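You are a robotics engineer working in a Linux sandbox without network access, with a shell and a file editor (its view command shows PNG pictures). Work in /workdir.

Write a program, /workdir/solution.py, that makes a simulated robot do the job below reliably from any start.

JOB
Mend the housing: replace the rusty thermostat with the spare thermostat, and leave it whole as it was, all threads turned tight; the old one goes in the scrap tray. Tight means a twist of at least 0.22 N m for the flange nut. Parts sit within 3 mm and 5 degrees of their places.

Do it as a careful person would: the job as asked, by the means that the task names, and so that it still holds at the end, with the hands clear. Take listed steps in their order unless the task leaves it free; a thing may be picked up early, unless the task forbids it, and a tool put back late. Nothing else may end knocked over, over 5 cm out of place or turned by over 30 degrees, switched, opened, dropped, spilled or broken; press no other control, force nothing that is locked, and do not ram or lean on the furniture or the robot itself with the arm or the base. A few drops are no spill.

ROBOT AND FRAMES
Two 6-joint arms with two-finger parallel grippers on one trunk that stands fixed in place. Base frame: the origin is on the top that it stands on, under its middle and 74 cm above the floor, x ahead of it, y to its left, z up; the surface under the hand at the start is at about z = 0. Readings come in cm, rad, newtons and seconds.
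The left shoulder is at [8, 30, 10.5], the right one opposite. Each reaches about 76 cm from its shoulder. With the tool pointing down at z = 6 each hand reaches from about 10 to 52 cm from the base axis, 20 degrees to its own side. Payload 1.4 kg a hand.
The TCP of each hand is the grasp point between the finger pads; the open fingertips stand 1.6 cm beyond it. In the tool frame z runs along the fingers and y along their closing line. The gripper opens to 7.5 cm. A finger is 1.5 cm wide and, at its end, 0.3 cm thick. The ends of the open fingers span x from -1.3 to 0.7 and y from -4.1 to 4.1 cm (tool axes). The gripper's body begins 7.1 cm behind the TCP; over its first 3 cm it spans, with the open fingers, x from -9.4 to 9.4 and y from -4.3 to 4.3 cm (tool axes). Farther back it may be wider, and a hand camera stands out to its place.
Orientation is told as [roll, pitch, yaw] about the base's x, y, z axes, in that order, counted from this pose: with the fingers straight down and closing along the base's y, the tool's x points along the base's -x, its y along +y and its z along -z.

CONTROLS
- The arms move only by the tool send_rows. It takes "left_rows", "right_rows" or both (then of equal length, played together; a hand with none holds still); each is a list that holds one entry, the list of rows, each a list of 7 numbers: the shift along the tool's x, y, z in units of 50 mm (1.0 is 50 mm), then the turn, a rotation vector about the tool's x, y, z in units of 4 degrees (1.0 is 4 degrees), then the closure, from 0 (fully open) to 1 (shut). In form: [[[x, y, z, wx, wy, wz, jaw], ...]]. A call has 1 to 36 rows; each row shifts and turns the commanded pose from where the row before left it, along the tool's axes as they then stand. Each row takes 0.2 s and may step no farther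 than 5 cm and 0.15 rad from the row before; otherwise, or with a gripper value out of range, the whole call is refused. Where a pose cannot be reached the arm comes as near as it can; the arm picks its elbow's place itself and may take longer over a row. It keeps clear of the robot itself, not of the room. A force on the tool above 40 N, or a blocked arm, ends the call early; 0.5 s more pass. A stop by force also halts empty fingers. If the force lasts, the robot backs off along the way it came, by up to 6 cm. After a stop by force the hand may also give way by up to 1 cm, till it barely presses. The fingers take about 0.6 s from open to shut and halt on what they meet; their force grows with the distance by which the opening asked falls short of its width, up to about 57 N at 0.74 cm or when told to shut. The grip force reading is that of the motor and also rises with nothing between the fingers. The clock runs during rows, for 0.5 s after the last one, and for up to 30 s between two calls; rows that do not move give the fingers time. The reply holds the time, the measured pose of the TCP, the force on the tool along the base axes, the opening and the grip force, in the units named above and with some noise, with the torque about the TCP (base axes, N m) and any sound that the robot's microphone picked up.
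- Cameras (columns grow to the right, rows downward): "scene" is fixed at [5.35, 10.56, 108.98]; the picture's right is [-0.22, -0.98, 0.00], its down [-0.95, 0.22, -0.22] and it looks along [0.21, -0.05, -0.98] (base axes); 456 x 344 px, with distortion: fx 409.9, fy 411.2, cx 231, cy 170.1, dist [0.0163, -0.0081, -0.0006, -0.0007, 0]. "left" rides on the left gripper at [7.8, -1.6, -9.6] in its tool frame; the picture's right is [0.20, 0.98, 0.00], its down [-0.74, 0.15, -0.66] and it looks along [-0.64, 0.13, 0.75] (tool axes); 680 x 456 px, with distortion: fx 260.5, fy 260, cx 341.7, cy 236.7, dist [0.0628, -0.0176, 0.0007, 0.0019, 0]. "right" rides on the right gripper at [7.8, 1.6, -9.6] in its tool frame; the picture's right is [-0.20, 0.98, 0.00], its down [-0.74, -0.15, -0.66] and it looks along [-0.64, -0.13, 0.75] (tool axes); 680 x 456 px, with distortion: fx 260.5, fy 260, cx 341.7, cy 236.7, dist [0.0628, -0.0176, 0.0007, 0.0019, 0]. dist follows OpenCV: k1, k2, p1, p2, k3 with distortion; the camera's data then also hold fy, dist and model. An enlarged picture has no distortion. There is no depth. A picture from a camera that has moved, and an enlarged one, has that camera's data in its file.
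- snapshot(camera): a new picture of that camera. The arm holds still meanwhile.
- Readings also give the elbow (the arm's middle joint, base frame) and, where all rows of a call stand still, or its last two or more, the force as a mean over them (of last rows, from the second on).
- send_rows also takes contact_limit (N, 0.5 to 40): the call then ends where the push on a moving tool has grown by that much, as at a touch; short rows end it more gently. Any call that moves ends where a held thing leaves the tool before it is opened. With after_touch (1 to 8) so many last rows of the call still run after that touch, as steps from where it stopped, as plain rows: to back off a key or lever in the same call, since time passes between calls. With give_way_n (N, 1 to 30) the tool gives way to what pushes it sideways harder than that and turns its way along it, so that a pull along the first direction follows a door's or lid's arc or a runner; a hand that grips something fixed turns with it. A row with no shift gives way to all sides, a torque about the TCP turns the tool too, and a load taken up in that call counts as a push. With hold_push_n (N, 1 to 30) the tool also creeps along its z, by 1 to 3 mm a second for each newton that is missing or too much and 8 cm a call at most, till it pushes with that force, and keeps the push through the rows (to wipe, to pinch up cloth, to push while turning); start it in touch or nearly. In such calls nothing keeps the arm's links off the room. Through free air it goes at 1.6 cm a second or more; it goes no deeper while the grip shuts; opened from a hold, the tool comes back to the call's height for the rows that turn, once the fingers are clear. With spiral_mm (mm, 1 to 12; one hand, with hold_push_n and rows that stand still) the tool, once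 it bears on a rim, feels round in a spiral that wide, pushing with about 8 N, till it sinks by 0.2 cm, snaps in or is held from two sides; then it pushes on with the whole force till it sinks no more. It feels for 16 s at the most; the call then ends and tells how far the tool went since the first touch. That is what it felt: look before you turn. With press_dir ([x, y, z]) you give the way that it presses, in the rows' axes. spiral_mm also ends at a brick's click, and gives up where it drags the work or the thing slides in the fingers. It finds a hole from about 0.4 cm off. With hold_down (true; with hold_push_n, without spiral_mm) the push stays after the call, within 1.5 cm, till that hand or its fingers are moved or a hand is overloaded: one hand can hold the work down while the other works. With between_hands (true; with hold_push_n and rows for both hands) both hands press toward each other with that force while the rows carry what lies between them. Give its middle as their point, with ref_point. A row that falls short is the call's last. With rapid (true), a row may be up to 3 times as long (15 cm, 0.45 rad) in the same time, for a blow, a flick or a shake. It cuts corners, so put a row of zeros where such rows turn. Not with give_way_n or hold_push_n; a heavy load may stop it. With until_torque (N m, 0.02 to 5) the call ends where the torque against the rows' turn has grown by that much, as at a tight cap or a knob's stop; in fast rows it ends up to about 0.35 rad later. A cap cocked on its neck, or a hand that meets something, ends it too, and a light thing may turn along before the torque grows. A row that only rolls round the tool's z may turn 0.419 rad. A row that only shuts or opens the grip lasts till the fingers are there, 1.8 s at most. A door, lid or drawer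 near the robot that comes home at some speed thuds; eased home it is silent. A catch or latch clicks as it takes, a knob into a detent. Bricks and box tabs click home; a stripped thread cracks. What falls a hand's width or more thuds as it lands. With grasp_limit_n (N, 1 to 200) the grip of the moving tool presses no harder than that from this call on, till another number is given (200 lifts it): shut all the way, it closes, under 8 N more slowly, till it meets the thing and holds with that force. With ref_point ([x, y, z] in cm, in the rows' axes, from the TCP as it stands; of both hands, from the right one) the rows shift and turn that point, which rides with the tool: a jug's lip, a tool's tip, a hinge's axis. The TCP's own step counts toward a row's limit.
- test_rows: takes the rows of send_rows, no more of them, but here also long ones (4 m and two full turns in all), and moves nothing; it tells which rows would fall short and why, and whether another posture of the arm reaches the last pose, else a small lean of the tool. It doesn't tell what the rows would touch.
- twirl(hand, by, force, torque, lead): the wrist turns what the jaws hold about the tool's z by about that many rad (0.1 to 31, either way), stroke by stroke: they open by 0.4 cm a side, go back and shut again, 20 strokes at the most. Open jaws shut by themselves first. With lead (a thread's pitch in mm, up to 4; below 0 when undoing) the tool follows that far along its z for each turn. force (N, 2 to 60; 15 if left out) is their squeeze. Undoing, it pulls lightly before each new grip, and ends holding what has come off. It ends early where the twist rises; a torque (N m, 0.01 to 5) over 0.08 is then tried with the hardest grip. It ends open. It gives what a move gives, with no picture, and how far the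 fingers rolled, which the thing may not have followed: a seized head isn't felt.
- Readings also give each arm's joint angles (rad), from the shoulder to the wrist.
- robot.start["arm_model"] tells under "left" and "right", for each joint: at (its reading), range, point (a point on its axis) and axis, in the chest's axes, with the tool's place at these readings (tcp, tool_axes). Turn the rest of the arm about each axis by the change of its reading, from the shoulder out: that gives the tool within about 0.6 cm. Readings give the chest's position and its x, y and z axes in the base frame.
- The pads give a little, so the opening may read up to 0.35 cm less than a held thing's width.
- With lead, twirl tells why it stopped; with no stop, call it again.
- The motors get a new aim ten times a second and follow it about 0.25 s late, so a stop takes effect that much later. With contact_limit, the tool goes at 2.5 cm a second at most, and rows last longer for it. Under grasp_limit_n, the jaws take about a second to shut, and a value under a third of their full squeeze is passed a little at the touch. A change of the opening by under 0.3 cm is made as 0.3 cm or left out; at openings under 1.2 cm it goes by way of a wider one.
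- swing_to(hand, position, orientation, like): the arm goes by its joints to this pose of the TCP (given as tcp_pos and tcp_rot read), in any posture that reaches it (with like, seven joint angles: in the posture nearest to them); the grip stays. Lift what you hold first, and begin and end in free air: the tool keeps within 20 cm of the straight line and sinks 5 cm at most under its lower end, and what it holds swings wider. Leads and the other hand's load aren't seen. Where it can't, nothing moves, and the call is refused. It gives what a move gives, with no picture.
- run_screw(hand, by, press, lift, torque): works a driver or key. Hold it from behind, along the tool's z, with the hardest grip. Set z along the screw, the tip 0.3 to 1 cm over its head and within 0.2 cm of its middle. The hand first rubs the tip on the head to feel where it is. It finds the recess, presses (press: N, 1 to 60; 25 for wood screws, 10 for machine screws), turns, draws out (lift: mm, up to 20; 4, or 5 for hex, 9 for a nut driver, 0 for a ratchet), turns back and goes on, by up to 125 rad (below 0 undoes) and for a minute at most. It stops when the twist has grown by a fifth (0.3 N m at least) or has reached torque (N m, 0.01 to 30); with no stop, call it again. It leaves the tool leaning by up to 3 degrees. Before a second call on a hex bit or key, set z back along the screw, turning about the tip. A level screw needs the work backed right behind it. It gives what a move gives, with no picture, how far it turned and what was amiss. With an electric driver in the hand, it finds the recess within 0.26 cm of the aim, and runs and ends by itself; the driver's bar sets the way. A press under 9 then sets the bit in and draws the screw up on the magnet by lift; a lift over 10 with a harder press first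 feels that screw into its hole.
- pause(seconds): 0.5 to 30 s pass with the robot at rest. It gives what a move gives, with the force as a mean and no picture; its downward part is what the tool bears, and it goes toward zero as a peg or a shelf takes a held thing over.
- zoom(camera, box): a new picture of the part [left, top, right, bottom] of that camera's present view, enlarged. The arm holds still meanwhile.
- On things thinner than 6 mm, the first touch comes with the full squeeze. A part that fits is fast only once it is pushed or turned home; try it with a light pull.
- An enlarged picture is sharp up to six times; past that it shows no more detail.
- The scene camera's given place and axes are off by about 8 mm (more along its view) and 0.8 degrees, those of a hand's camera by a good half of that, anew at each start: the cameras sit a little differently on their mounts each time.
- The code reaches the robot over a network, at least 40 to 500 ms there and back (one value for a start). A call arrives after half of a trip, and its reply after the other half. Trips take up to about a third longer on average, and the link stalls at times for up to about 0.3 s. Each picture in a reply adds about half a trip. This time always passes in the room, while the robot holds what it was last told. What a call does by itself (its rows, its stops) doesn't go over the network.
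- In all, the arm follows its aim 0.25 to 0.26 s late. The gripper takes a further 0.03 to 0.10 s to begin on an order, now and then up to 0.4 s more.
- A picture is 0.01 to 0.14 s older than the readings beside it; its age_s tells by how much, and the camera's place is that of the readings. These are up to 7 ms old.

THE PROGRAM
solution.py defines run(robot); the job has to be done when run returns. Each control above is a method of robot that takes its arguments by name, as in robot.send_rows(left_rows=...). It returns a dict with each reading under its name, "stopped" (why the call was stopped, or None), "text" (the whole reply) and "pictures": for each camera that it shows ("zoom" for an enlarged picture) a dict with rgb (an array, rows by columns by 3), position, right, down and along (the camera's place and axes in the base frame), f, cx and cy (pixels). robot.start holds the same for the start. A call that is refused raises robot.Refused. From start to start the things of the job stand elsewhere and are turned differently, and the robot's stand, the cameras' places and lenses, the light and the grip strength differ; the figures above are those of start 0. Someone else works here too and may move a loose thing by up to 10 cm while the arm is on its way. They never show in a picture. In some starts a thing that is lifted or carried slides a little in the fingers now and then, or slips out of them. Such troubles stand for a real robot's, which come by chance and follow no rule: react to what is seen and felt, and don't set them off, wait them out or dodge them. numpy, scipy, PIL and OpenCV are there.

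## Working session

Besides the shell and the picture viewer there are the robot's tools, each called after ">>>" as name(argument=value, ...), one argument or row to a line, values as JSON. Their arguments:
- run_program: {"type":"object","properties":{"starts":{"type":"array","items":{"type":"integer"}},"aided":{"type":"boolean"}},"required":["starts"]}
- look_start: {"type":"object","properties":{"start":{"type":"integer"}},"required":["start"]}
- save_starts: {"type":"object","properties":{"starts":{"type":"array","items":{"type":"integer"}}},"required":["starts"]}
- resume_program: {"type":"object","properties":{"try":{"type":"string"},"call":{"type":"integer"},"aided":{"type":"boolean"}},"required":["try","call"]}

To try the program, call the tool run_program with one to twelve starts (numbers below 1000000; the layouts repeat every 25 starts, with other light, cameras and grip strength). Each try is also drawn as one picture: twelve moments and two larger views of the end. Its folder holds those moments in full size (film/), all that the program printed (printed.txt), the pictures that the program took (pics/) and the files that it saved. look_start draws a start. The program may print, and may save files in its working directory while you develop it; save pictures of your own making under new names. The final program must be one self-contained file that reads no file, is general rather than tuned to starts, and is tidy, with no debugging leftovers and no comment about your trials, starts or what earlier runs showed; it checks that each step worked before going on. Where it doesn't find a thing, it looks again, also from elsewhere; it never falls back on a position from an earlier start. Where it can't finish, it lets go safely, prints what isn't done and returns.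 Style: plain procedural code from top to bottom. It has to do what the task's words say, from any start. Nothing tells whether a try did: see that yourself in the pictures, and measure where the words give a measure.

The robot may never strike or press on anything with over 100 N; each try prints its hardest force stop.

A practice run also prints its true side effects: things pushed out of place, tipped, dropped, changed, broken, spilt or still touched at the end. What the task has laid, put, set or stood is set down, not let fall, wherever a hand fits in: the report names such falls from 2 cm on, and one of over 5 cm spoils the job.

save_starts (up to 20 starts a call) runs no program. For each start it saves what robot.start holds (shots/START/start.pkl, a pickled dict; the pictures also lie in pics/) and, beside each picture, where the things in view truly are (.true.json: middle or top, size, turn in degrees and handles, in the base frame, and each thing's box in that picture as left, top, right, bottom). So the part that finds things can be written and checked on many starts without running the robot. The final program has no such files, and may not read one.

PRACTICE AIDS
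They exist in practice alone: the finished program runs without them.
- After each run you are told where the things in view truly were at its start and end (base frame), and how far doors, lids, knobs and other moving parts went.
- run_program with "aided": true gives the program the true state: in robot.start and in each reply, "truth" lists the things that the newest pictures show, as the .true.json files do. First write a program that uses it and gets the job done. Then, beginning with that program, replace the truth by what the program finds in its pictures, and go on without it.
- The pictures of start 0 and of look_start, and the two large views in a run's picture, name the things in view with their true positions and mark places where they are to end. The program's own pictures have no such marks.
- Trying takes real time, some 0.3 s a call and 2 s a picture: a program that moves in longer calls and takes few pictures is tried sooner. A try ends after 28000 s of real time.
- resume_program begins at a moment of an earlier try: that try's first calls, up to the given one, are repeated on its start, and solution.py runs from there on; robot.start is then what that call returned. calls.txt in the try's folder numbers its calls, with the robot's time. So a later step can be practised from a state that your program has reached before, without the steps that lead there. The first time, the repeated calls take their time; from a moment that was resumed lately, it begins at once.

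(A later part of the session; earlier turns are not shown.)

```bash
cd /workdir && cat src/g_carry.py
```

```text
# ---------------------------------------------------------------- planning a carry

def pinches(x, z, yaw=0., cost=0.):
    """Grips whose fingertips reach down to the height z at x, leaning about their closing line, with their costs."""
    return [(cost + abs(lean) * .8,
             tool_pose((x, 0, z + .7 * abs(np.sin(np.radians(lean)))), yaw, lean, yaw) @ frame((0, 0, -TIP)))
            for lean in (0, 10, -10, 20, -20, 30, -30)]


def on_housing(pose):
    return norm(pose[:2, 3] - pose_of('housing')[:2, 3]) < 6


def rise_at(name, pose):
    """How far a thing at this pose has to rise to be free."""
    return things[name]['rise'] if on_housing(pose) else .7


def workable(hand, name, pose, grip):
    """Whether the hand can take or leave a thing at this pose with this grip."""
    thing = things[name]
    if 'hand' in thing and on_housing(pose):
        return hand is thing['hand'] and abs(wrap(yaw_of(pose) - thing['first'] - 30)) < 30.1
    if norm(pose[:2, 3] - shoulder(hand)[:2]) > 58:
        return False
    if min(reach_to_spare(hand, raised(pose @ grip, z)) for z in (rise_at(name, pose) + .5, 0)) < 1.5:
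        return False
    points, fingers = obstacles(name), finger_model(thing['opening'])
    tall = points[points[:, 2] > (pose @ grip)[2, 3] - TIP + .3]
    return room(BODY, pose @ grip, points) > 1 and room(fingers, pose @ grip, tall) > (-.2 if on_housing(pose) else .8)


def takings(name, pose):
    """The ways to take a thing at this pose, as (cost, hand, the thing's pose turned by its symmetry, grip)."""
    thing = things[name]
    return [(cost + norm(pose[:2, 3] - shoulder(hand)[:2]) / 2 + awkwardness(hand, start @ grip), hand, start, grip)
            for start in (pose @ frame(yaw=turn) for turn in range(0, 360, thing['period']))
            for hand in hands.values() for cost, grip in thing['grips'] if workable(hand, name, start, grip)]


def awkwardness(hand, pose):
    """A cost for turning the camera away from the housing, or the wrist far from its middle."""
    facing = heading(-pose[:3, 0])
    away = 0 if on_housing(pose) else abs(wrap(facing - heading(pose_of('housing')[:3, 3] - pose[:3, 3])))
    return away / 40 + abs(wrap(facing - heading(pose[:3, 3] - shoulder(hand)))) / 30


def easiest(name, ways, goals):
    """The cheapest way and goal that go together, as (hand, start, grip, goal); None if there is none."""
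    pairs = [(cost + extra + awkwardness(hand, goal @ grip), i, k)
             for i, (cost, hand, _, grip) in enumerate(ways) for k, (extra, goal) in enumerate(goals)]
    for _, i, k in sorted(pairs)[:1500]:
        if workable(ways[i][1], name, goals[k][1], ways[i][3]):
            return (*ways[i][1:], goals[k][1])


def free_spots(name):
    """Points of the bench with room for a thing and the fingers, and a cost for those with little of it."""
    clearance = cv2.distanceTransform(cv2.medianBlur(bare.astype('u1'), 5), cv2.DIST_L2, 5) * CELL
    points, spots = obstacles(name)[:, :2], []
    for point, clear in zip(BENCH[::6, ::6].reshape(-1, 3), clearance[::6, ::6].ravel()):
        gap = min(clear, norm(points - point[:2], axis=1).min()) - max(things[name]['span'] + 1.2, 4.2)
        if gap > 0 and 13 < point[0] < 33.5:
            spots.append((3 * max(0, 2.5 - gap), point))
    return spots


def bench_goals(name):
    """Places to park a thing, the near ones being cheapest. The nuts leave the best place to the elbow."""
    start = pose_of(name)
    kept = sorted(bench_goals('elbow'), key=lambda goal: goal[0])[:1] if name in NUTS else []
    return [(cost + norm(point[:2] - start[:2, 3]) + abs(turn) / 30, frame(point, yaw=yaw_of(start) + turn))
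            for cost, point in free_spots(name) for turn in (0, 40, -40, 80, -80)
            if all(norm(point - place[:3, 3]) > things['elbow']['span'] + 4.5 for _, place in kept)]


def plan_carry(name, goals):
    """(hand, start, grip, goal, whether it is the last goal): straight there, or to a stopover on the bench."""
    thing = things[name]
    if thing['on'] in hands:
        ways = [(0, hands[thing['on']], pose_of(name), inv(thing['pose']))]
    else:
        ways = takings(name, pose_of(name))
    plan = easiest(name, ways, goals)
    if plan:
        return (*plan, True)
    spots = sorted(free_spots(name), key=lambda spot: spot[0] + max(norm(spot[1] - shoulder(hand))
                                                                    for hand in hands.values()))
    for _, point in spots[:48:4]:
        stops = [(0, frame(point, yaw=yaw)) for yaw in range(0, 360, 45)]
        while plan := easiest(name, ways, stops):
            if easiest(name, takings(name, plan[3]), goals):
                return (*plan, False)
            stops = [stop for stop in stops if stop[1] is not plan[3]]
    raise Trouble(f'the {name} or its place is out of reach')


# ---------------------------------------------------------------- picking and placing

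def lose(name, why):
    put(name, pose_of(name))
    things[name]['lost'] = True
    raise Mishap(f'the {name} {why}')


def sight(hand, name):
    """Measure the hand, and a thing that it doesn't hold."""
    locate_hand(hand)
    if things[name]['on'] == 'housing':
        return any(measure(hand, name, sigma) for sigma in (spread(.1, .1, .08, .7, .7, 4), spread(.2, .2, .4, 5, 5, 5)))
    return measure(hand, name, spread(.6, .6, .3, .7, .7, 6))


def has_load(hand, name):
    """Tell whether the hand has the thing, and measure how it lies in the fingers."""
    return abs(hand['width'] - things[name]['width']) < .4 and any(
        measure(hand, name, spread(.3, .05, .3, 1.5, 6, 2) * wide, hand['pose'][:3, :3]) for wide in (1, 3))


def check_load(hand, name):
    if not has_load(hand, name):
        raise Mishap(f"the fingers don't have the {name}")


def ready_jaws(hand, width):
    """Set the empty jaws, first lifting the fingers clear of all that they would touch on the way."""
    swept = [solid(np.vstack([now['points'], then['points']]), None)
             for now, then in zip(finger_model(hand['width']), finger_model(width))]
    points, start = obstacles(), hand['pose']
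    height = next(z for z in range(20) if room(swept, aloft(hand, start, start[2, 3] + z), points) > .3 or z > 12)
    if height:
        withdraw(hand, height)
    set_jaws(hand, width)


def strip_gasket(hand):
    """The gasket may cling to the elbow: twist the elbow just over the studs, where they still hold the gasket."""
    for height, yaw in ((.06, 0), (.06, 14), (.16, 0), (.16, -14), (-.02, 0), (-.02, 14)):
        target = carried_to('elbow', pose_of('housing') @ frame((0, 0, STUD_TOP + height), yaw=yaw))
        if yaw:
            follow(hand, line(hand['pose'], target, 1.), until_torque=.3)
        else:
            move(hand, target, .06, .4)
        check_load(hand, 'elbow')
        if sight(hand, 'gasket') and pose_of('gasket')[2, 3] < STUD_TOP - 1:
            return
        put('gasket', pose_of('housing') @ things['gasket']['seat'], 'housing')
    lose('gasket', "doesn't stay on the housing")


def pick(hand, name, grip):
    """Take a thing and lift it free."""
    thing = things[name]
    over = 2.4 if thing['on'] == 'housing' else max(thing['top'] + 1.2 + TIP - grip[2, 3], 5.5 + TIP - grip[2, 3])
    ready_jaws(hand, thing['opening'])
    travel(hand, aloft(hand, pose_of(name) @ grip, (pose_of(name) @ grip)[2, 3] + over))
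    for height in (1.5, 0, 0):
        if not sight(hand, name):
            lose(name, "isn't where it was")
        move(hand, raised(pose_of(name) @ grip, height), .12, .7)
    if miss(hand['pose'], pose_of(name) @ grip) > .4:
        raise Mishap(f"the fingers don't get round the {name}")
    start = pose_of(name)
    set_jaws(hand, 0, thing['force'])
    put(name, start, hand['name'])
    free = raised(hand['pose'], rise_at(name, start) + .3)
    if name == 'elbow' and on_housing(start) and things['gasket']['on'] == 'housing':
        strip_gasket(hand)
    move(hand, free, .3, .4)
    check_load(hand, name)


def carried_to(name, pose):
    """The pose of the hand that brings its load to this pose."""
    return pose @ inv(things[name]['pose'])


def press_down(hand, target):
    """Aim below a pose until something bears the hand, then ease off."""
    for depth in (.6, 1.1, 1.6):
        follow(hand, line(hand['pose'], raised(target, -depth), .2))
        if hand['pose'][2, 3] - target[2, 3] + depth > .35:
            break
    follow(hand, [raised(hand['pose'], -.05)])


def withdraw(hand, height):
    """Lift the hand straight up."""
    follow(hand, line(hand['pose'], aloft(hand, hand['pose'], hand['pose'][2, 3] + height), .8))


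def let_go(hand, name, on=None):
    put(name, pose_of(name), on)
    set_jaws(hand, things[name]['opening'])
    withdraw(hand, 2.4)


def check_place(hand, name, goal, base):
    """Make sure that the base for a thing is still there, or the bench still bare; give the goal as it now is."""
    if base:
        before, hover = pose_of(base), hand['pose']
        if not sight(hand, base):
            things[base]['lost'] = True
            find(base)
            if norm(pose_of(base)[:2, 3] - before[:2, 3]) > 1:
                raise Mishap(f"the {base} isn't where it was")
            put(base, before)
            travel(hand, hover)
        return pose_of(base) @ inv(before) @ goal
    locate_hand(hand)
    maps = from_above(hand, overview(hand), 0, hiding(()))
    taken = cv2.erode((maps['any'] & ~maps['bench']).astype('u1'), np.ones((4, 4))) > 0
    near = norm(BENCH - goal[:3, 3], axis=2) < things[name]['span'] + 1
    if (taken & near).any():
        bare[near] = False
        raise Mishap(f'the place for the {name} is taken')
    return goal


def set_down(hand, name, goal, base):
    """Stand the held thing on the bench, or on its base."""
    over = carried_to(name, goal)
    travel(hand, aloft(hand, over, over[2, 3] + 5.3 - goal[2, 3]))
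    goal = check_place(hand, name, goal, base)
    for height in (1.2, .5):
        check_load(hand, name)
        move(hand, carried_to(name, raised(goal, height)), .2)
    press_down(hand, carried_to(name, goal))
    let_go(hand, name)
    if not sight(hand, name):
        lose(name, "didn't stay where it was put")


def offset_from(name, goal):
    """How far a thing is from a pose: sideways, in height, and in degrees."""
    gap = gap_between(goal, pose_of(name))
    return norm(gap[:2]), gap[2], np.degrees(norm(gap[3:]))


def line_up(hand, name, pose):
    """Bring the held thing to a pose in free air, measuring both the hand and the thing."""
    for _ in range(4):
        locate_hand(hand)
        check_load(hand, name)
        aside, above, turned = offset_from(name, pose)
        if aside + turned * .03 < .09 and abs(above) < .15:
            break
        move(hand, carried_to(name, pose), .07, .5)


def insert(hand, name, goal):
    """Lower the held thing over its studs or into its bore, and try again where it catches."""
    rise = things[name]['rise']
    travel(hand, carried_to(name, raised(goal, rise + .5)))
    for _ in range(5):
        line_up(hand, name, raised(goal, rise))
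        for height in (max(rise - 1, 0), 0):
            follow(hand, line(hand['pose'], carried_to(name, raised(goal, height - .3)), .15))
            locate_hand(hand)
            check_load(hand, name)
            if offset_from(name, goal)[1] > height + .2:
                break
        else:
            return
        move(hand, raised(hand['pose'], rise + .2 - offset_from(name, goal)[1]), .3, .4)
    raise Mishap(f"the {name} doesn't go into its place")


def seat(hand, name, goal):
    """Put the held thing in its place on the housing and check that it sits there."""
    insert(hand, name, goal)
    let_go(hand, name, 'housing')
    if not sight(hand, name):
        lose(name, "didn't stay where it was put")
    aside, above, turned = offset_from(name, goal)
    if aside > .25 or above > .2 or turned > 4:
        raise Mishap(f"the {name} doesn't sit in its place")


def bring(name, goals, base=None, finish=seat):
    """Carry a thing to the bench or onto a base; goals gives its possible poses there, with their costs."""
    find(name)
    find(base)
    for _ in range(4):
        if things[name]['on'] not in hands:
            hand, start, grip, _, _ = plan_carry(name, goals(name))
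            put(name, start, things[name]['on'])
            pick(hand, name, grip)
        hand, _, _, goal, last = plan_carry(name, goals(name))
        if last and base == 'housing':
            return finish(hand, name, goal)
        set_down(hand, name, goal, base if last else None)
        if last:
            return
    raise Mishap(f"the {name} doesn't get to its place")
```

```bash
cd /workdir && cat src/h_nut.py tools/dev.py
```

```text
# ---------------------------------------------------------------- the nuts

NUT_OPEN = 2.           # the jaws' opening between two strokes
PITCH = .125
NUT_FREE = STUD_TOP - .27       # an undone nut rests on the stud's tip at this height
NUT_GRIP = frame((.2, 0, .27 + TIP), TOOL_DOWN)
TIGHT = .34             # N m as read: the 0.22 that the job asks for, the wrist's friction, and a margin


def stud(name, height, yaw=0.):
    """The pose of a nut on its stud; yaw is counted in the base frame."""
    return frame(apply(pose_of('housing'), (0, things[name]['side'] * STUD_Y, height)), yaw=yaw)


def choose_strokes(name):
    """Note the hand, and the sixth of a turn through which it has most room to work this nut."""
    solids, points, options = BODY + finger_model(NUT_OPEN), obstacles(*NUTS), []
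    points = points[(points[:, 2] > NUT_SEAT + .2) & (norm(points[:, :2] - stud(name, 0)[:2, 3], axis=1) > .6)]
    outward = yaw_of(pose_of('housing')) + 90 * things[name]['side']
    for hand in hands.values():
        for first in outward + np.arange(-94, 35, 2):
            spare = min(reach_to_spare(hand, stud(name, z, yaw) @ NUT_GRIP)
                        for z in (NUT_SEAT, NUT_FREE + 1.2) for yaw in (first, first + 60))
            if spare > 2:
                gaps = [room(solids, stud(name, NUT_SEAT, yaw) @ NUT_GRIP, points) for yaw in first + np.arange(0, 61, 10)]
                merit = np.minimum(gaps, .6).mean() + .05 * min(spare, 4) - abs(first + 30 - outward) / 1000
                options.append((merit, hand['name'], first))
    if not options:
        raise Trouble(f'neither hand reaches the {name}')
    things[name].update(hand=hands[max(options)[1]], first=max(options)[2])


def height_of(name):
    return pose_of(name)[2, 3]


def hand_yaw(hand, name):
    """The yaw of the hand that works this nut, in the range of its strokes."""
    middle = things[name]['first'] + 30
    return middle + wrap(heading(-hand['pose'][:3, 0]) - middle)


def arc(hand, name, end, step=7.6, push=0.):
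    """Poses that turn the hand round the nut's axis to this yaw, in steps of about so many degrees."""
    begin = hand_yaw(hand, name)
    yaws = np.linspace(begin, end, max(1, int(round(abs(end - begin) / step))) + 1)[1:]
    return [stud(name, height_of(name) - push, yaw) @ NUT_GRIP for yaw in yaws]


def go_round(hand, name, yaw):
    """Open the jaws and go round the nut to this yaw."""
    path = arc(hand, name, yaw)
    follow(hand, path, NUT_OPEN)
    step_to(hand, path[-1])
    note_sag(hand, path[-1], .3)
    trim(hand, path[-1], .2)
    if miss(hand['pose'], path[-1]) > .45:
        raise Mishap(f"the fingers don't get round the {name}")


def view_nut(hand, name):
    """Measure the hand and the nut, from the end of the stroke where the pipe hides least of it."""
    nut = things[name]
    go_round(hand, name, nut['first'] + 60 * (nut['side'] < 0))
    locate_hand(hand)
    if not any(measure(hand, name, spread(.05, .05, rise, 1, 1, 15)) for rise in (.1, .3)):
        lose(name, "isn't on its stud")


def reach_nut(hand, name):
    """Bring the open fingers down round a nut that is on its stud."""
    nut = things[name]
    over, round_it = (stud(name, z, nut['first'] + 30 - 15 * nut['side']) @ NUT_GRIP
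                      for z in (NUT_FREE + .9, height_of(name)))
    ready_jaws(hand, nut['opening'])
    travel(hand, over)
    locate_hand(hand)
    trim(hand, over, .1)
    follow(hand, line(hand['pose'], round_it, .4))
    if hand['pose'][2, 3] > round_it[2, 3] + .35:
        raise Mishap(f"the fingers don't get round the {name}")
    view_nut(hand, name)


def turn_nut(hand, name, end, step=7.6, push=0., **options):
    """Grip the nut and turn it until the hand has this yaw; tell whether it got there without a stop."""
    begin = hand_yaw(hand, name)
    done = follow(hand, arc(hand, name, end, step, push), 0, **options)
    yaw = hand_yaw(hand, name)
    put(name, stud(name, min(height_of(name) + PITCH * (yaw - begin) / 360, NUT_FREE), yaw), 'housing')
    if hand['width'] < 1:
        raise Mishap(f"the fingers don't have the {name}")
    return done


def stroke(hand, name, way, **options):
    """Go back with open jaws to a pair of flats, and turn the nut: way is 1 to undo it, -1 to do it up."""
    end = things[name]['first'] + 30 + 30 * way
    go_round(hand, name, end - way * ((way * (end - yaw_of(pose_of(name))) - 5) % 60 + 5))
    return turn_nut(hand, name, end, **options)


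def lifts_off(hand, name):
    """Pull lightly on the gripped nut; if it comes, the hand holds it from now on."""
    pose, gripping = pose_of(name), hand['pose']
    follow(hand, line(gripping, raised(gripping, .8), .2))
    if hand['pose'][2, 3] - gripping[2, 3] > .4:
        put(name, hand['pose'] @ inv(gripping) @ pose, hand['name'])
        return True
    follow(hand, [gripping])
    return False


def undo_nut(name):
    """Unscrew a nut, lift it off and park it on the bench."""
    find(name)
    if things[name]['on'] == 'housing':
        choose_strokes(name)
        hand = things[name]['hand']
        reach_nut(hand, name)
        for count in range(1, 80):
            stroke(hand, name, 1)
            if height_of(name) > NUT_FREE - .04 and lifts_off(hand, name):
                break
            if count % 6 == 1:
                view_nut(hand, name)
        else:
            raise Trouble(f"the {name} doesn't come off")
        check_load(hand, name)
    bring(name, bench_goals)


def stud_goal(name):
    return [(0, stud(name, NUT_FREE, things[name]['first'] + 60))]


def start_thread(hand, name, goal):
    """Set the held nut on its stud and turn it until a pull no longer lifts it."""
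    for _ in range(4):
        insert(hand, name, goal)
        set_jaws(hand, 0)
        put(name, pose_of(name), 'housing')
        turn_nut(hand, name, things[name]['first'], 4, .3)
        for _ in range(3):
            stroke(hand, name, -1, push=.3)
        if not lifts_off(hand, name):
            return
    raise Mishap(f"the {name} doesn't take the thread")


def twist_at_rest(hand):
    """The mean of several readings of the twist against doing the nut up."""
    return np.mean([take_in(link['robot'].pause(seconds=.5))[hand['name'] + '_torque'][2] for _ in range(5)])


def wind_up(hand, name):
    """Twist the gripped nut harder by small steps; tell whether it resists with the wanted twist."""
    flats = hand['width']
    for yaw in np.arange(hand_yaw(hand, name) - 1.5, things[name]['first'] - 3, -1.5):
        turn_nut(hand, name, yaw)
        pried = hand['width'] - flats       # the nut's corners pry the jaws open as they begin to slip
        if (hand['torque'][2] > TIGHT - .04 or pried > .06) and twist_at_rest(hand) > TIGHT - .04 * (pried > .06):
            return True
        if pried > .1:
            break
    return False


def tighten(hand, name):
    """Do the nut up, slowly near its seat, until it is tight."""
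    for count in range(1, 80):
        near, loose = height_of(name) < NUT_SEAT + .18, height_of(name) > NUT_FREE - .12
        stopped = not stroke(hand, name, -1, step=2.5 if near else 7.6, push=.3 * loose, until_torque=.15)
        tight = stopped and wind_up(hand, name)
        if stopped or count % 6 == 0:
            view_nut(hand, name)
        if tight:
            withdraw(hand, 2.4)
            if height_of(name) > NUT_SEAT + .25:
                raise Trouble(f'the {name} binds above its seat')
            return
    raise Trouble(f"the {name} doesn't come tight")


def refit_nut(name):
    """Put a nut back on its stud, unless it is there, and tighten it."""
    hand = things[name]['hand']
    find(name)
    if things[name]['on'] == 'housing':
        reach_nut(hand, name)
    else:
        bring(name, stud_goal, 'housing', start_thread)
    tighten(hand, name)


# ================= development only =================
import pickle as _pk, time as _tm, traceback as _tb
np.set_printoptions(precision=2, suppress=True, linewidth=170)
say = print
def print(*a, **k):
    with open('log.txt', 'a') as f: say('%4d %4.0f' % (_N['call'], _N['t']), *a, file=f, **k)
    if str(a[0]).startswith(('Trying', 'Stopping', 'The ')): say('%d t%.0f' % (_N['call'], _N['t']), *a)
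_N = dict(fit=0, pic=0, call=-1, t=0); _M = [0]; RESUME = None; LAST = 99
def wrapped(f):
    old = globals()[f.__name__]
    return lambda *a, **k: f(old, *a, **k)
@wrapped
def take_in(old, r):
    _N['call'] += 1; _N['t'] = r['t']
    if r.get('stopped') or 'out of reach' in r['text']: print('STOP', r['stopped'], [l for l in r['text'].split('\n') if 'reach' in l])
    for l in r['text'].split('\n'):
        if any(w in l.lower() for w in ('sound', 'heard', 'thud', 'click', 'crack')): print('SOUND', l)
    return old(r)
@wrapped
def measure(old, hand, name, sigma, axes=None):
    b = pose_of(name); ok = old(hand, name, sigma, axes); g = gap_between(b, pose_of(name))
    print('  meas', name, ok, 'f%d m%.2f' % (_N['fit'], _M[0]), g[:3], np.degrees(g[3:]).round(1), '->', rel(pose_of(name))); return ok
@wrapped
def locate_hand(old, hand):
    b = hand['pose']; n = _N['fit']; ok = old(hand); g = gap_between(b, hand['pose'])
    if n != _N['fit']: print('  loc', hand['name'], ok, 'f%d m%.2f' % (_N['fit'], _M[0]), g[:3], np.degrees(g[3:]).round(1))
    return ok
def _state():
    return dict(hands={n: {k: v for k, v in h.items() if k != 'lens'} for n, h in hands.items()}, working=link['working'],
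                things={n: {k: (v['name'] if k == 'hand' else v) for k, v in t.items() if k in KEEP} for n, t in things.items()})
KEEP = ('pose', 'on', 'lost', 'first', 'hand')
@wrapped
def enlarge(old, hand, box):
    view = old(hand, box); _N['pic'] += 1; _N['call'] += 1; view['id'] = _N['pic']
    _pk.dump(dict(view={k: v for k, v in view.items() if k != 'rgb'}, png=cv2.imencode('.jpg', view['rgb'], [1, 95])[1], hand=hand['name'], **_state()), open('p%03d.pkl' % _N['pic'], 'wb'))
    return view
@wrapped
def fit(old, shots, pose, sigma, starts=60):
    out, match = old(shots, pose, sigma, starts); _N['fit'] += 1; _M[0] = match
    for k, (view, camera, parts, others) in enumerate(shots):
        im = (255 * (view['rgb'] / 255.) ** .75).astype('u1')
        P, _ = outline(view, [(m, inv(camera) @ out @ p) for m, p in parts], [(m, inv(camera) @ p) for m, p in others], 6)
        for u, v in project(view, P): cv2.circle(im, (int(u * 16), int(v * 16)), 12, (255, 0, 0), -1, cv2.LINE_AA, 4)
        cv2.putText(im, 'f%d p%s m%.2f' % (_N['fit'], view.get('id'), match), (4, 34), 0, .7, (255, 255, 0), 2)
        cv2.imwrite('f%03d%s.jpg' % (_N['fit'], 'abcdefgh'[k] if k else ''), im[..., ::-1], [1, 80])
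    return out, match
def rel(pose, base=None):
    p = inv(pose_of('housing') if base is None else base) @ pose
    return '%s yaw %.1f tilt %.1f' % (p[:3, 3], yaw_of(p), tilt_of(p))
def show(hand, tag=''):
    print(tag, hand['name'][0], rel(hand['pose'] @ frame(axes=TOOL_DOWN)), 'F', hand['force'].round(1), 'T', hand['torque'], 'w', hand['width'])
def checkpoint(tag):
    _pk.dump(dict(_state(), bare=np.packbits(bare), step=_N.get('step'), N=dict(_N), lens={n: dict(h['lens'], rgb=h['lens']['rgb'].shape) for n, h in hands.items()}), open('s%04d.pkl' % _N['call'], 'wb'))
    print('CHECK', tag)
def restore(robot, path):
    global new_hand, take_in
    d = _pk.load(open(path, 'rb')); keep = take_in
    new_hand = lambda n, s: dict(d['hands'][n], lens=dict(d['lens'][n], rgb=np.zeros(d['lens'][n]['rgb'], 'u1'))); take_in = lambda r: r
    begin(robot); take_in = keep
    for n, t in d['things'].items(): things[n].update({k: hands[v] if k == 'hand' else v for k, v in t.items()})
    bare[:] = np.unpackbits(d['bare'])[:bare.size].reshape(bare.shape); link['working'] = d['working']; _N.update(d['N'])
    return d['step']
@wrapped
def spot(old, hand, view, name):
    n = _N['fit']; p = old(hand, view, name)
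    if _N['fit'] > n: print('spot', name, 'f%d-%d' % (n + 1, _N['fit']), None if p is None else (p[:3, 3], round(yaw_of(p))))
    return p
@wrapped
def plan_carry(old, name, goals):
    t = _tm.process_time(); p = old(name, goals)
    print('plan', name, p[0]['name'], 'tool', rel(p[1] @ p[2] @ frame(axes=TOOL_DOWN)), 'goal', p[3][:3, 3], round(yaw_of(p[3])), p[4], '%.1fs' % (_tm.process_time() - t)); return p
@wrapped
def turn_nut(old, hand, name, end, *a, **k):
    try: return old(hand, name, end, *a, **k)
    finally: show(hand, 'turn to %.0f z%.2f' % (end - yaw_of(pose_of('housing')), height_of(name)))
def _traced(fname, check=False):
    old = globals()[fname]
    def new(hand, *a, **k):
        if check: checkpoint(fname)
        r = old(hand, *a, **k); show(hand, fname + (' %s' % r if r is not None else '')); return r
    globals()[fname] = new
for _f in ('twist_at_rest', 'strip_gasket', 'press_down', 'let_go', 'lifts_off', 'line_up', 'travel', 'move'): _traced(_f)
for _f in ('pick', 'insert', 'tighten', 'set_down'): _traced(_f, True)
@wrapped
def persist(old, step, *a):
    checkpoint('STEP %s %s' % (step.__name__, a[:1])); _N['step'] += 0
    r = old(step, *a); _N['step'] += 1; return r
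_run = run
def run(robot):
    global begin
    try:
        _N['step'] = restore(robot, RESUME) if RESUME else 0
        if RESUME: begin = lambda r: None
        STEPS[:] = STEPS[_N['step']:LAST + 1]
        _run(robot)
    except Exception:
        print(_tb.format_exc()); say(_tb.format_exc()[-400:])
```

```bash
cd /workdir/runs/025_start136 && ls | grep -v '^[pf][0-9]' | head -40; grep -n "" log.txt | awk -F: '$1>0' | grep -A70 "STEP undo_nut ('left" | tail -5; grep -n "Trying\|Stopping\|SOUND\|STOP" log.txt; 
```

```text
calls.txt
film
film.png
log.txt
pics
printed.txt
s0000.pkl
s0057.pkl
s0208.pkl
s0222.pkl
s0371.pkl
s0383.pkl
s0445.pkl
s0460.pkl
s0477.pkl
s0489.pkl
s0506.pkl
s0520.pkl
s0537.pkl
s0590.pkl
s0605.pkl
s0647.pkl
s0665.pkl
s0686.pkl
s0706.pkl
solution.py
160: 383  646   meas left nut True f62 m0.87 [-0.05 -0.1   0.1 ] [ 0.1  0.2 -0.1] -> [-11.71  11.08   0.16] yaw 82.1 tilt 0.1
161: 383  646 set_down r [-11.63  11.23   4.11] yaw 81.9 tilt 0.7 F [ 0.1 -1.  -3.3] T [ 0.08 -0.02 -0.01] w 2.38
162: 383  646 CHECK STEP bring ('elbow',)
163: 383  646 plan elbow right tool [0.   0.   9.65] yaw -0.0 tilt 0.0 goal [ 19.5 -20.    0. ] 43 True 0.3s
164: 383  646 CHECK pick
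180: 413  678 STOP stopped in row 2 (right hand): the torque grew by the amount asked; the commanded pose is now the measured one []
190: 428  689 STOP stopped in row 2 (right hand): the torque grew by the amount asked; the commanded pose is now the measured one []
200: 439  697 STOP stopped in row 2 (right hand): the torque grew by the amount asked; the commanded pose is now the measured one []
348: 615  902 STOP None ['right hand out of reach, approached as far as the arm can: row 1 (row 1: joint 4 at its end (1 is at the shoulder); short by 0.4 cm and 0.017 rad)']
416: 707 1000 STOP stopped in row 17 (right hand): the held thing left the tool; the commanded pose is now the measured one []
417: 707 1000 Trying again: the right hand was stopped: stopped in row 17 (right hand): the held thing left the tool; the commanded pose is now the measured one
456: 789 1098 Stopping: the left nut can't be found. Not done: fit and tighten the left nut; fit and tighten the right nut; check that the left nut is still tight; check that the right nut is still tight.
```

```bash
cd /workdir/runs/025_start136 && sed -n 395,460p log.txt | cut -c1-200; cat printed.txt | tail -40; ls film
```

```text
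 684  972 let_go r [-0.08  0.08 12.02] yaw 0.2 tilt 0.8 F [ 0.3 -0.4 -2.1] T [ 0.03 -0.06  0.03] w 6.42
 685  972   loc right True f182 m0.76 [ 0.01  0.05 -0.01] [-0.1 -0.1  0.1]
 686  972   meas elbow True f183 m0.83 [-0.01  0.    0.01] [-0.   0.5  0.1] -> [-0.    0.05  6.93] yaw -0.1 tilt 0.0
 686  972 CHECK STEP refit_nut ('left nut',)
 686  972 plan left nut right tool [-11.53  11.16   2.03] yaw 22.1 tilt 0.1 goal [32.98 -6.78  8.63] 125 True 0.1s
 686  972 CHECK pick
 691  982 travel r [-11.54  11.15   7.53] yaw 22.2 tilt 0.2 F [0.3 0.3 1.2] T [-0.05  0.02 -0.04] w 2.44
 692  982   loc right True f184 m0.71 [-0.01 -0.08  0.12] [-0.1  0.1 -0.1]
 693  982   meas left nut True f185 m0.94 [-0.03  0.05  0.1 ] [ 0.1  0.2 -0. ] -> [-11.74  11.14   0.27] yaw 22.1 tilt 0.3
 695  986 move r [-11.56  11.19   3.7 ] yaw 22.0 tilt 0.1 F [0.6 0.3 1.1] T [ 0.    0.05 -0.01] w 2.44
 696  986   loc right True f186 m0.73 [-0.06  0.05 -0.  ] [-0.1  0.1  0.1]
 697  986   meas left nut True f187 m0.88 [-0.07  0.06 -0.03] [-0.1  0.2  0.3] -> [-11.81  11.2    0.24] yaw 22.4 tilt 0.4
 700  990 move r [-11.54  11.22   2.11] yaw 22.1 tilt 0.1 F [1.4 2.2 0.6] T [0.   0.11 0.05] w 2.44
 701  990   loc right True f188 m0.74 [-0.02  0.04 -0.04] [-0.1  0.  -0. ]
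 702  990   meas left nut True f189 m0.87 [ 0.02 -0.02 -0.04] [-0.   0.  -0.1] -> [-11.8   11.18   0.2 ] yaw 22.3 tilt 0.4
 703  992 move r [-11.55  11.29   2.06] yaw 22.3 tilt 0.1 F [-1.4 -1.6  0. ] T [ 0.   -0.01 -0.04] w 2.44
 705  995 move r [-11.59  11.32   2.83] yaw 22.7 tilt 0.4 F [ 0.  -0.1 -1.8] T [ 0.01 -0.02 -0.03] w 1.2
 706  995   meas left nut True f190 m0.87 [-0.01  0.06 -0.04] [-0.2 -0.   0.1] -> [-11.81  11.24   0.89] yaw 22.5 tilt 0.0
 706  995 pick r [-11.57  11.33   2.83] yaw 22.6 tilt 0.0 F [ 0.  -0.1 -1.8] T [ 0.01 -0.02 -0.03] w 1.2
 706  995 plan left nut right tool [-11.57  11.33   2.83] yaw 22.6 tilt 0.0 goal [32.98 -6.78  8.63] 125 True 0.0s
 706  995 CHECK insert
 707 1000 STOP stopped in row 17 (right hand): the held thing left the tool; the commanded pose is now the measured one []
 707 1000 Trying again: the right hand was stopped: stopped in row 17 (right hand): the held thing left the tool; the commanded pose is now the measured one
 711 1006 travel r [-8.09  3.12 16.88] yaw 45.5 tilt 3.8 F [-2.6 -2.8 -3.2] T [ 0.11 -0.01  0.03] w 2.0
 712 1006   loc right True f191 m0.80 [0.08 0.02 0.  ] [ 0.  -0.1 -0.3]
 714 1006 spot left nut f192-193 None
 717 1013 travel r [-18.57   9.76  16.86] yaw 13.3 tilt 3.9 F [0.8 2.6 0.4] T [0.   0.   0.02] w 2.0
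 718 1013   loc right True f200 m0.74 [ 0.03 -0.07  0.12] [-0.2  0.1 -0.1]
 720 1013 spot left nut f201-202 None
 723 1020 travel r [-1.33 -7.4  16.94] yaw 77.2 tilt 4.0 F [2.  0.5 1.3] T [-0.02  0.03  0.05] w 2.0
 724 1020   loc right True f209 m0.75 [-0.06  0.1   0.02] [ 0.  -0.2  0. ]
 726 1020 spot left nut f210-211 None
 729 1025 travel r [-10.46  -4.1   17.94] yaw 41.9 tilt 4.2 F [ 1.3 -0.8  0. ] T [-0.01 -0.03  0.01] w 2.0
 730 1025   loc right True f218 m0.78 [ 0.09 -0.05  0.03] [-0.1 -0.  -0.3]
 732 1025 spot left nut f219-220 None
 735 1032 travel r [-16.2    1.16  17.98] yaw 87.0 tilt 4.0 F [0.1 1.  0. ] T [ 0.01 -0.02  0.02] w 2.0
 736 1032   loc right True f227 m0.79 [-0.11 -0.14  0.03] [-0.2 -0.1 -0.2]
 738 1032 spot left nut f228-229 None
 741 1041 travel r [-7.84 -9.09 17.92] yaw -13.0 tilt 3.9 F [ 0.  -0.5 -2.2] T [ 0.03 -0.1   0.06] w 2.0
 742 1041   loc right True f236 m0.77 [ 0.2  -0.08 -0.01] [ 0.2 -0.1 -0.4]
 746 1049 travel r [ -9.87 -29.37  17.96] yaw 66.7 tilt 8.1 F [0.6 0.8 1. ] T [ 0.04  0.03 -0.05] w 2.0
 747 1049   loc right True f243 m0.85 [-0.09  0.16 -0.07] [ 0.3 -0.1  0. ]
 749 1049 spot left nut f244-245 None
 753 1060 travel l [-10.69  16.12  16.93] yaw -62.3 tilt 3.9 F [ 1.2 -0.4 -0.8] T [-0.01  0.02 -0.04] w 7.44
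 754 1060   loc left True f252 m0.75 [-0.13  0.03  0.07] [0.  0.2 0.1]
 756 1060 spot left nut f253-254 None
 759 1067 travel l [-0.74 24.62 16.98] yaw -85.1 tilt 4.0 F [ 2.3 -0.5  1.4] T [ 0.   -0.03 -0.04] w 7.44
 760 1067   loc left True f261 m0.71 [-0.07  0.1   0.14] [ 0.1  0.2 -0.1]
 762 1067 spot left nut f262-263 None
 765 1075 travel l [-23.1   12.54  16.93] yaw -38.8 tilt 0.1 F [ 0.9 -2.1  0.6] T [-0.07 -0.03 -0.03] w 7.44
 766 1075   loc left True f270 m0.77 [-0.13 -0.02  0.15] [ 0.1  0.5 -0.1]
 768 1075 spot left nut f271-272 None
 771 1081 travel l [-8.79 27.53 18.  ] yaw -48.5 tilt 3.9 F [-2.2  2.9 -2.7] T [ 0.02 -0.06  0.02] w 7.44
 772 1081   loc left True f279 m0.83 [-0.03  0.04 -0.08] [ 0.1 -0.3  0.1]
 774 1081 spot left nut f280-281 None
 777 1086 travel l [-14.94  23.01  17.97] yaw -93.6 tilt 3.8 F [-1.   1.3 -1. ] T [ 0.04  0.   -0.01] w 7.44
 778 1086   loc left True f288 m0.72 [-0.22  0.14  0.08] [-0.1  0.1  0.1]
 780 1086 spot left nut f289-290 None
 783 1093 travel l [-5.46 32.2  17.99] yaw 6.7 tilt 3.9 F [-0.5 -0.3  0.5] T [ 0.03 -0.01 -0.04] w 7.44
 786 1098 travel l [-5.16 52.5  17.94] yaw -73.2 tilt 3.8 F [-1.8 -0.2 -1.5] T [0.01 0.05 0.  ] w 7.44
 787 1098   loc left False f298 m0.00 [-0.11  0.01 -0.1 ] [ 0.1  0.1 -0.3]
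 789 1098 Stopping: the left nut can't be found. Not done: fit and tighten the left nut; fit and tighten the right nut; check that the left nut is still tight; check that the right nut is still tight.
707 t1000 Trying again: the right hand was stopped: stopped in row 17 (right hand): the held thing left the tool; the commanded pose is now the measured one
789 t1098 Stopping: the left nut can't be found. Not done: fit and tighten the left nut; fit and tighten the right nut; check that the left nut is still tight; check that the right nut is still tight.
00_0s.png
01_34s.png
02_79s.png
03_117s.png
04_167s.png
05_262s.png
06_361s.png
07_558s.png
08_655s.png
09_767s.png
10_946s.png
11_1104s.png
```

View /workdir/runs/025_start136/film.png

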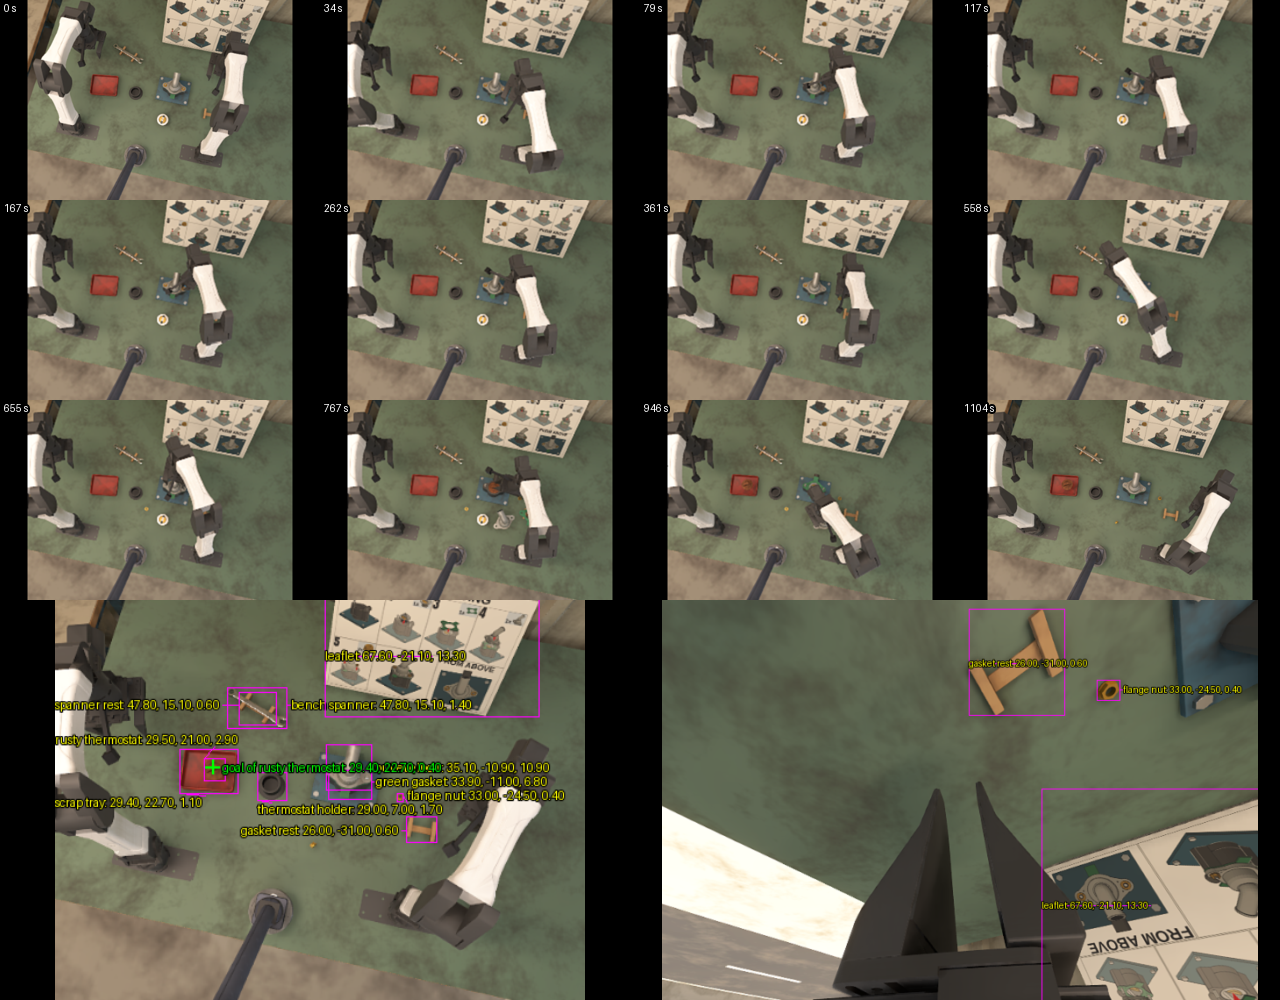

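```bash
cd /workdir && cat tools/fm.py; ls runs/025_start136/pics | head -3; python3 tools/fm.py 3 025_start136:f192,f201,f210,f219,f228,f244,f253,f262,f271
```

```text
import sys,cv2,numpy as np,pickle
# usage: fm.py cols run:f12,p13,... run2:...
ims=[]
for a in sys.argv[2:]:
    run,ks=a.split(':')
    for k in ks.split(','):
        if k[0]=='f':im=cv2.imread('runs/%s/f%03d.jpg'%(run,int(k[1:])))
        else:
            im=cv2.imdecode(pickle.load(open('runs/%s/p%03d.pkl'%(run,int(k[1:])),'rb'))['png'],1)[...,::-1];im=(255*(im/255.)**.75).astype('u1')
        c=int(sys.argv[1]);w=min(680,1400//c);im=cv2.resize(im,(w,w*456//680),interpolation=cv2.INTER_AREA);cv2.putText(im,run[-3:]+' '+k,(4,im.shape[0]-6),0,.5,(0,255,255),1);ims.append(im)
while len(ims)%c:ims.append(ims[0]*0)
cv2.imwrite('v/a.png',np.vstack([np.hstack(ims[i:i+c]) for i in range(0,len(ims),c)]))
000_left.json
000_left.png
000_right.json
```

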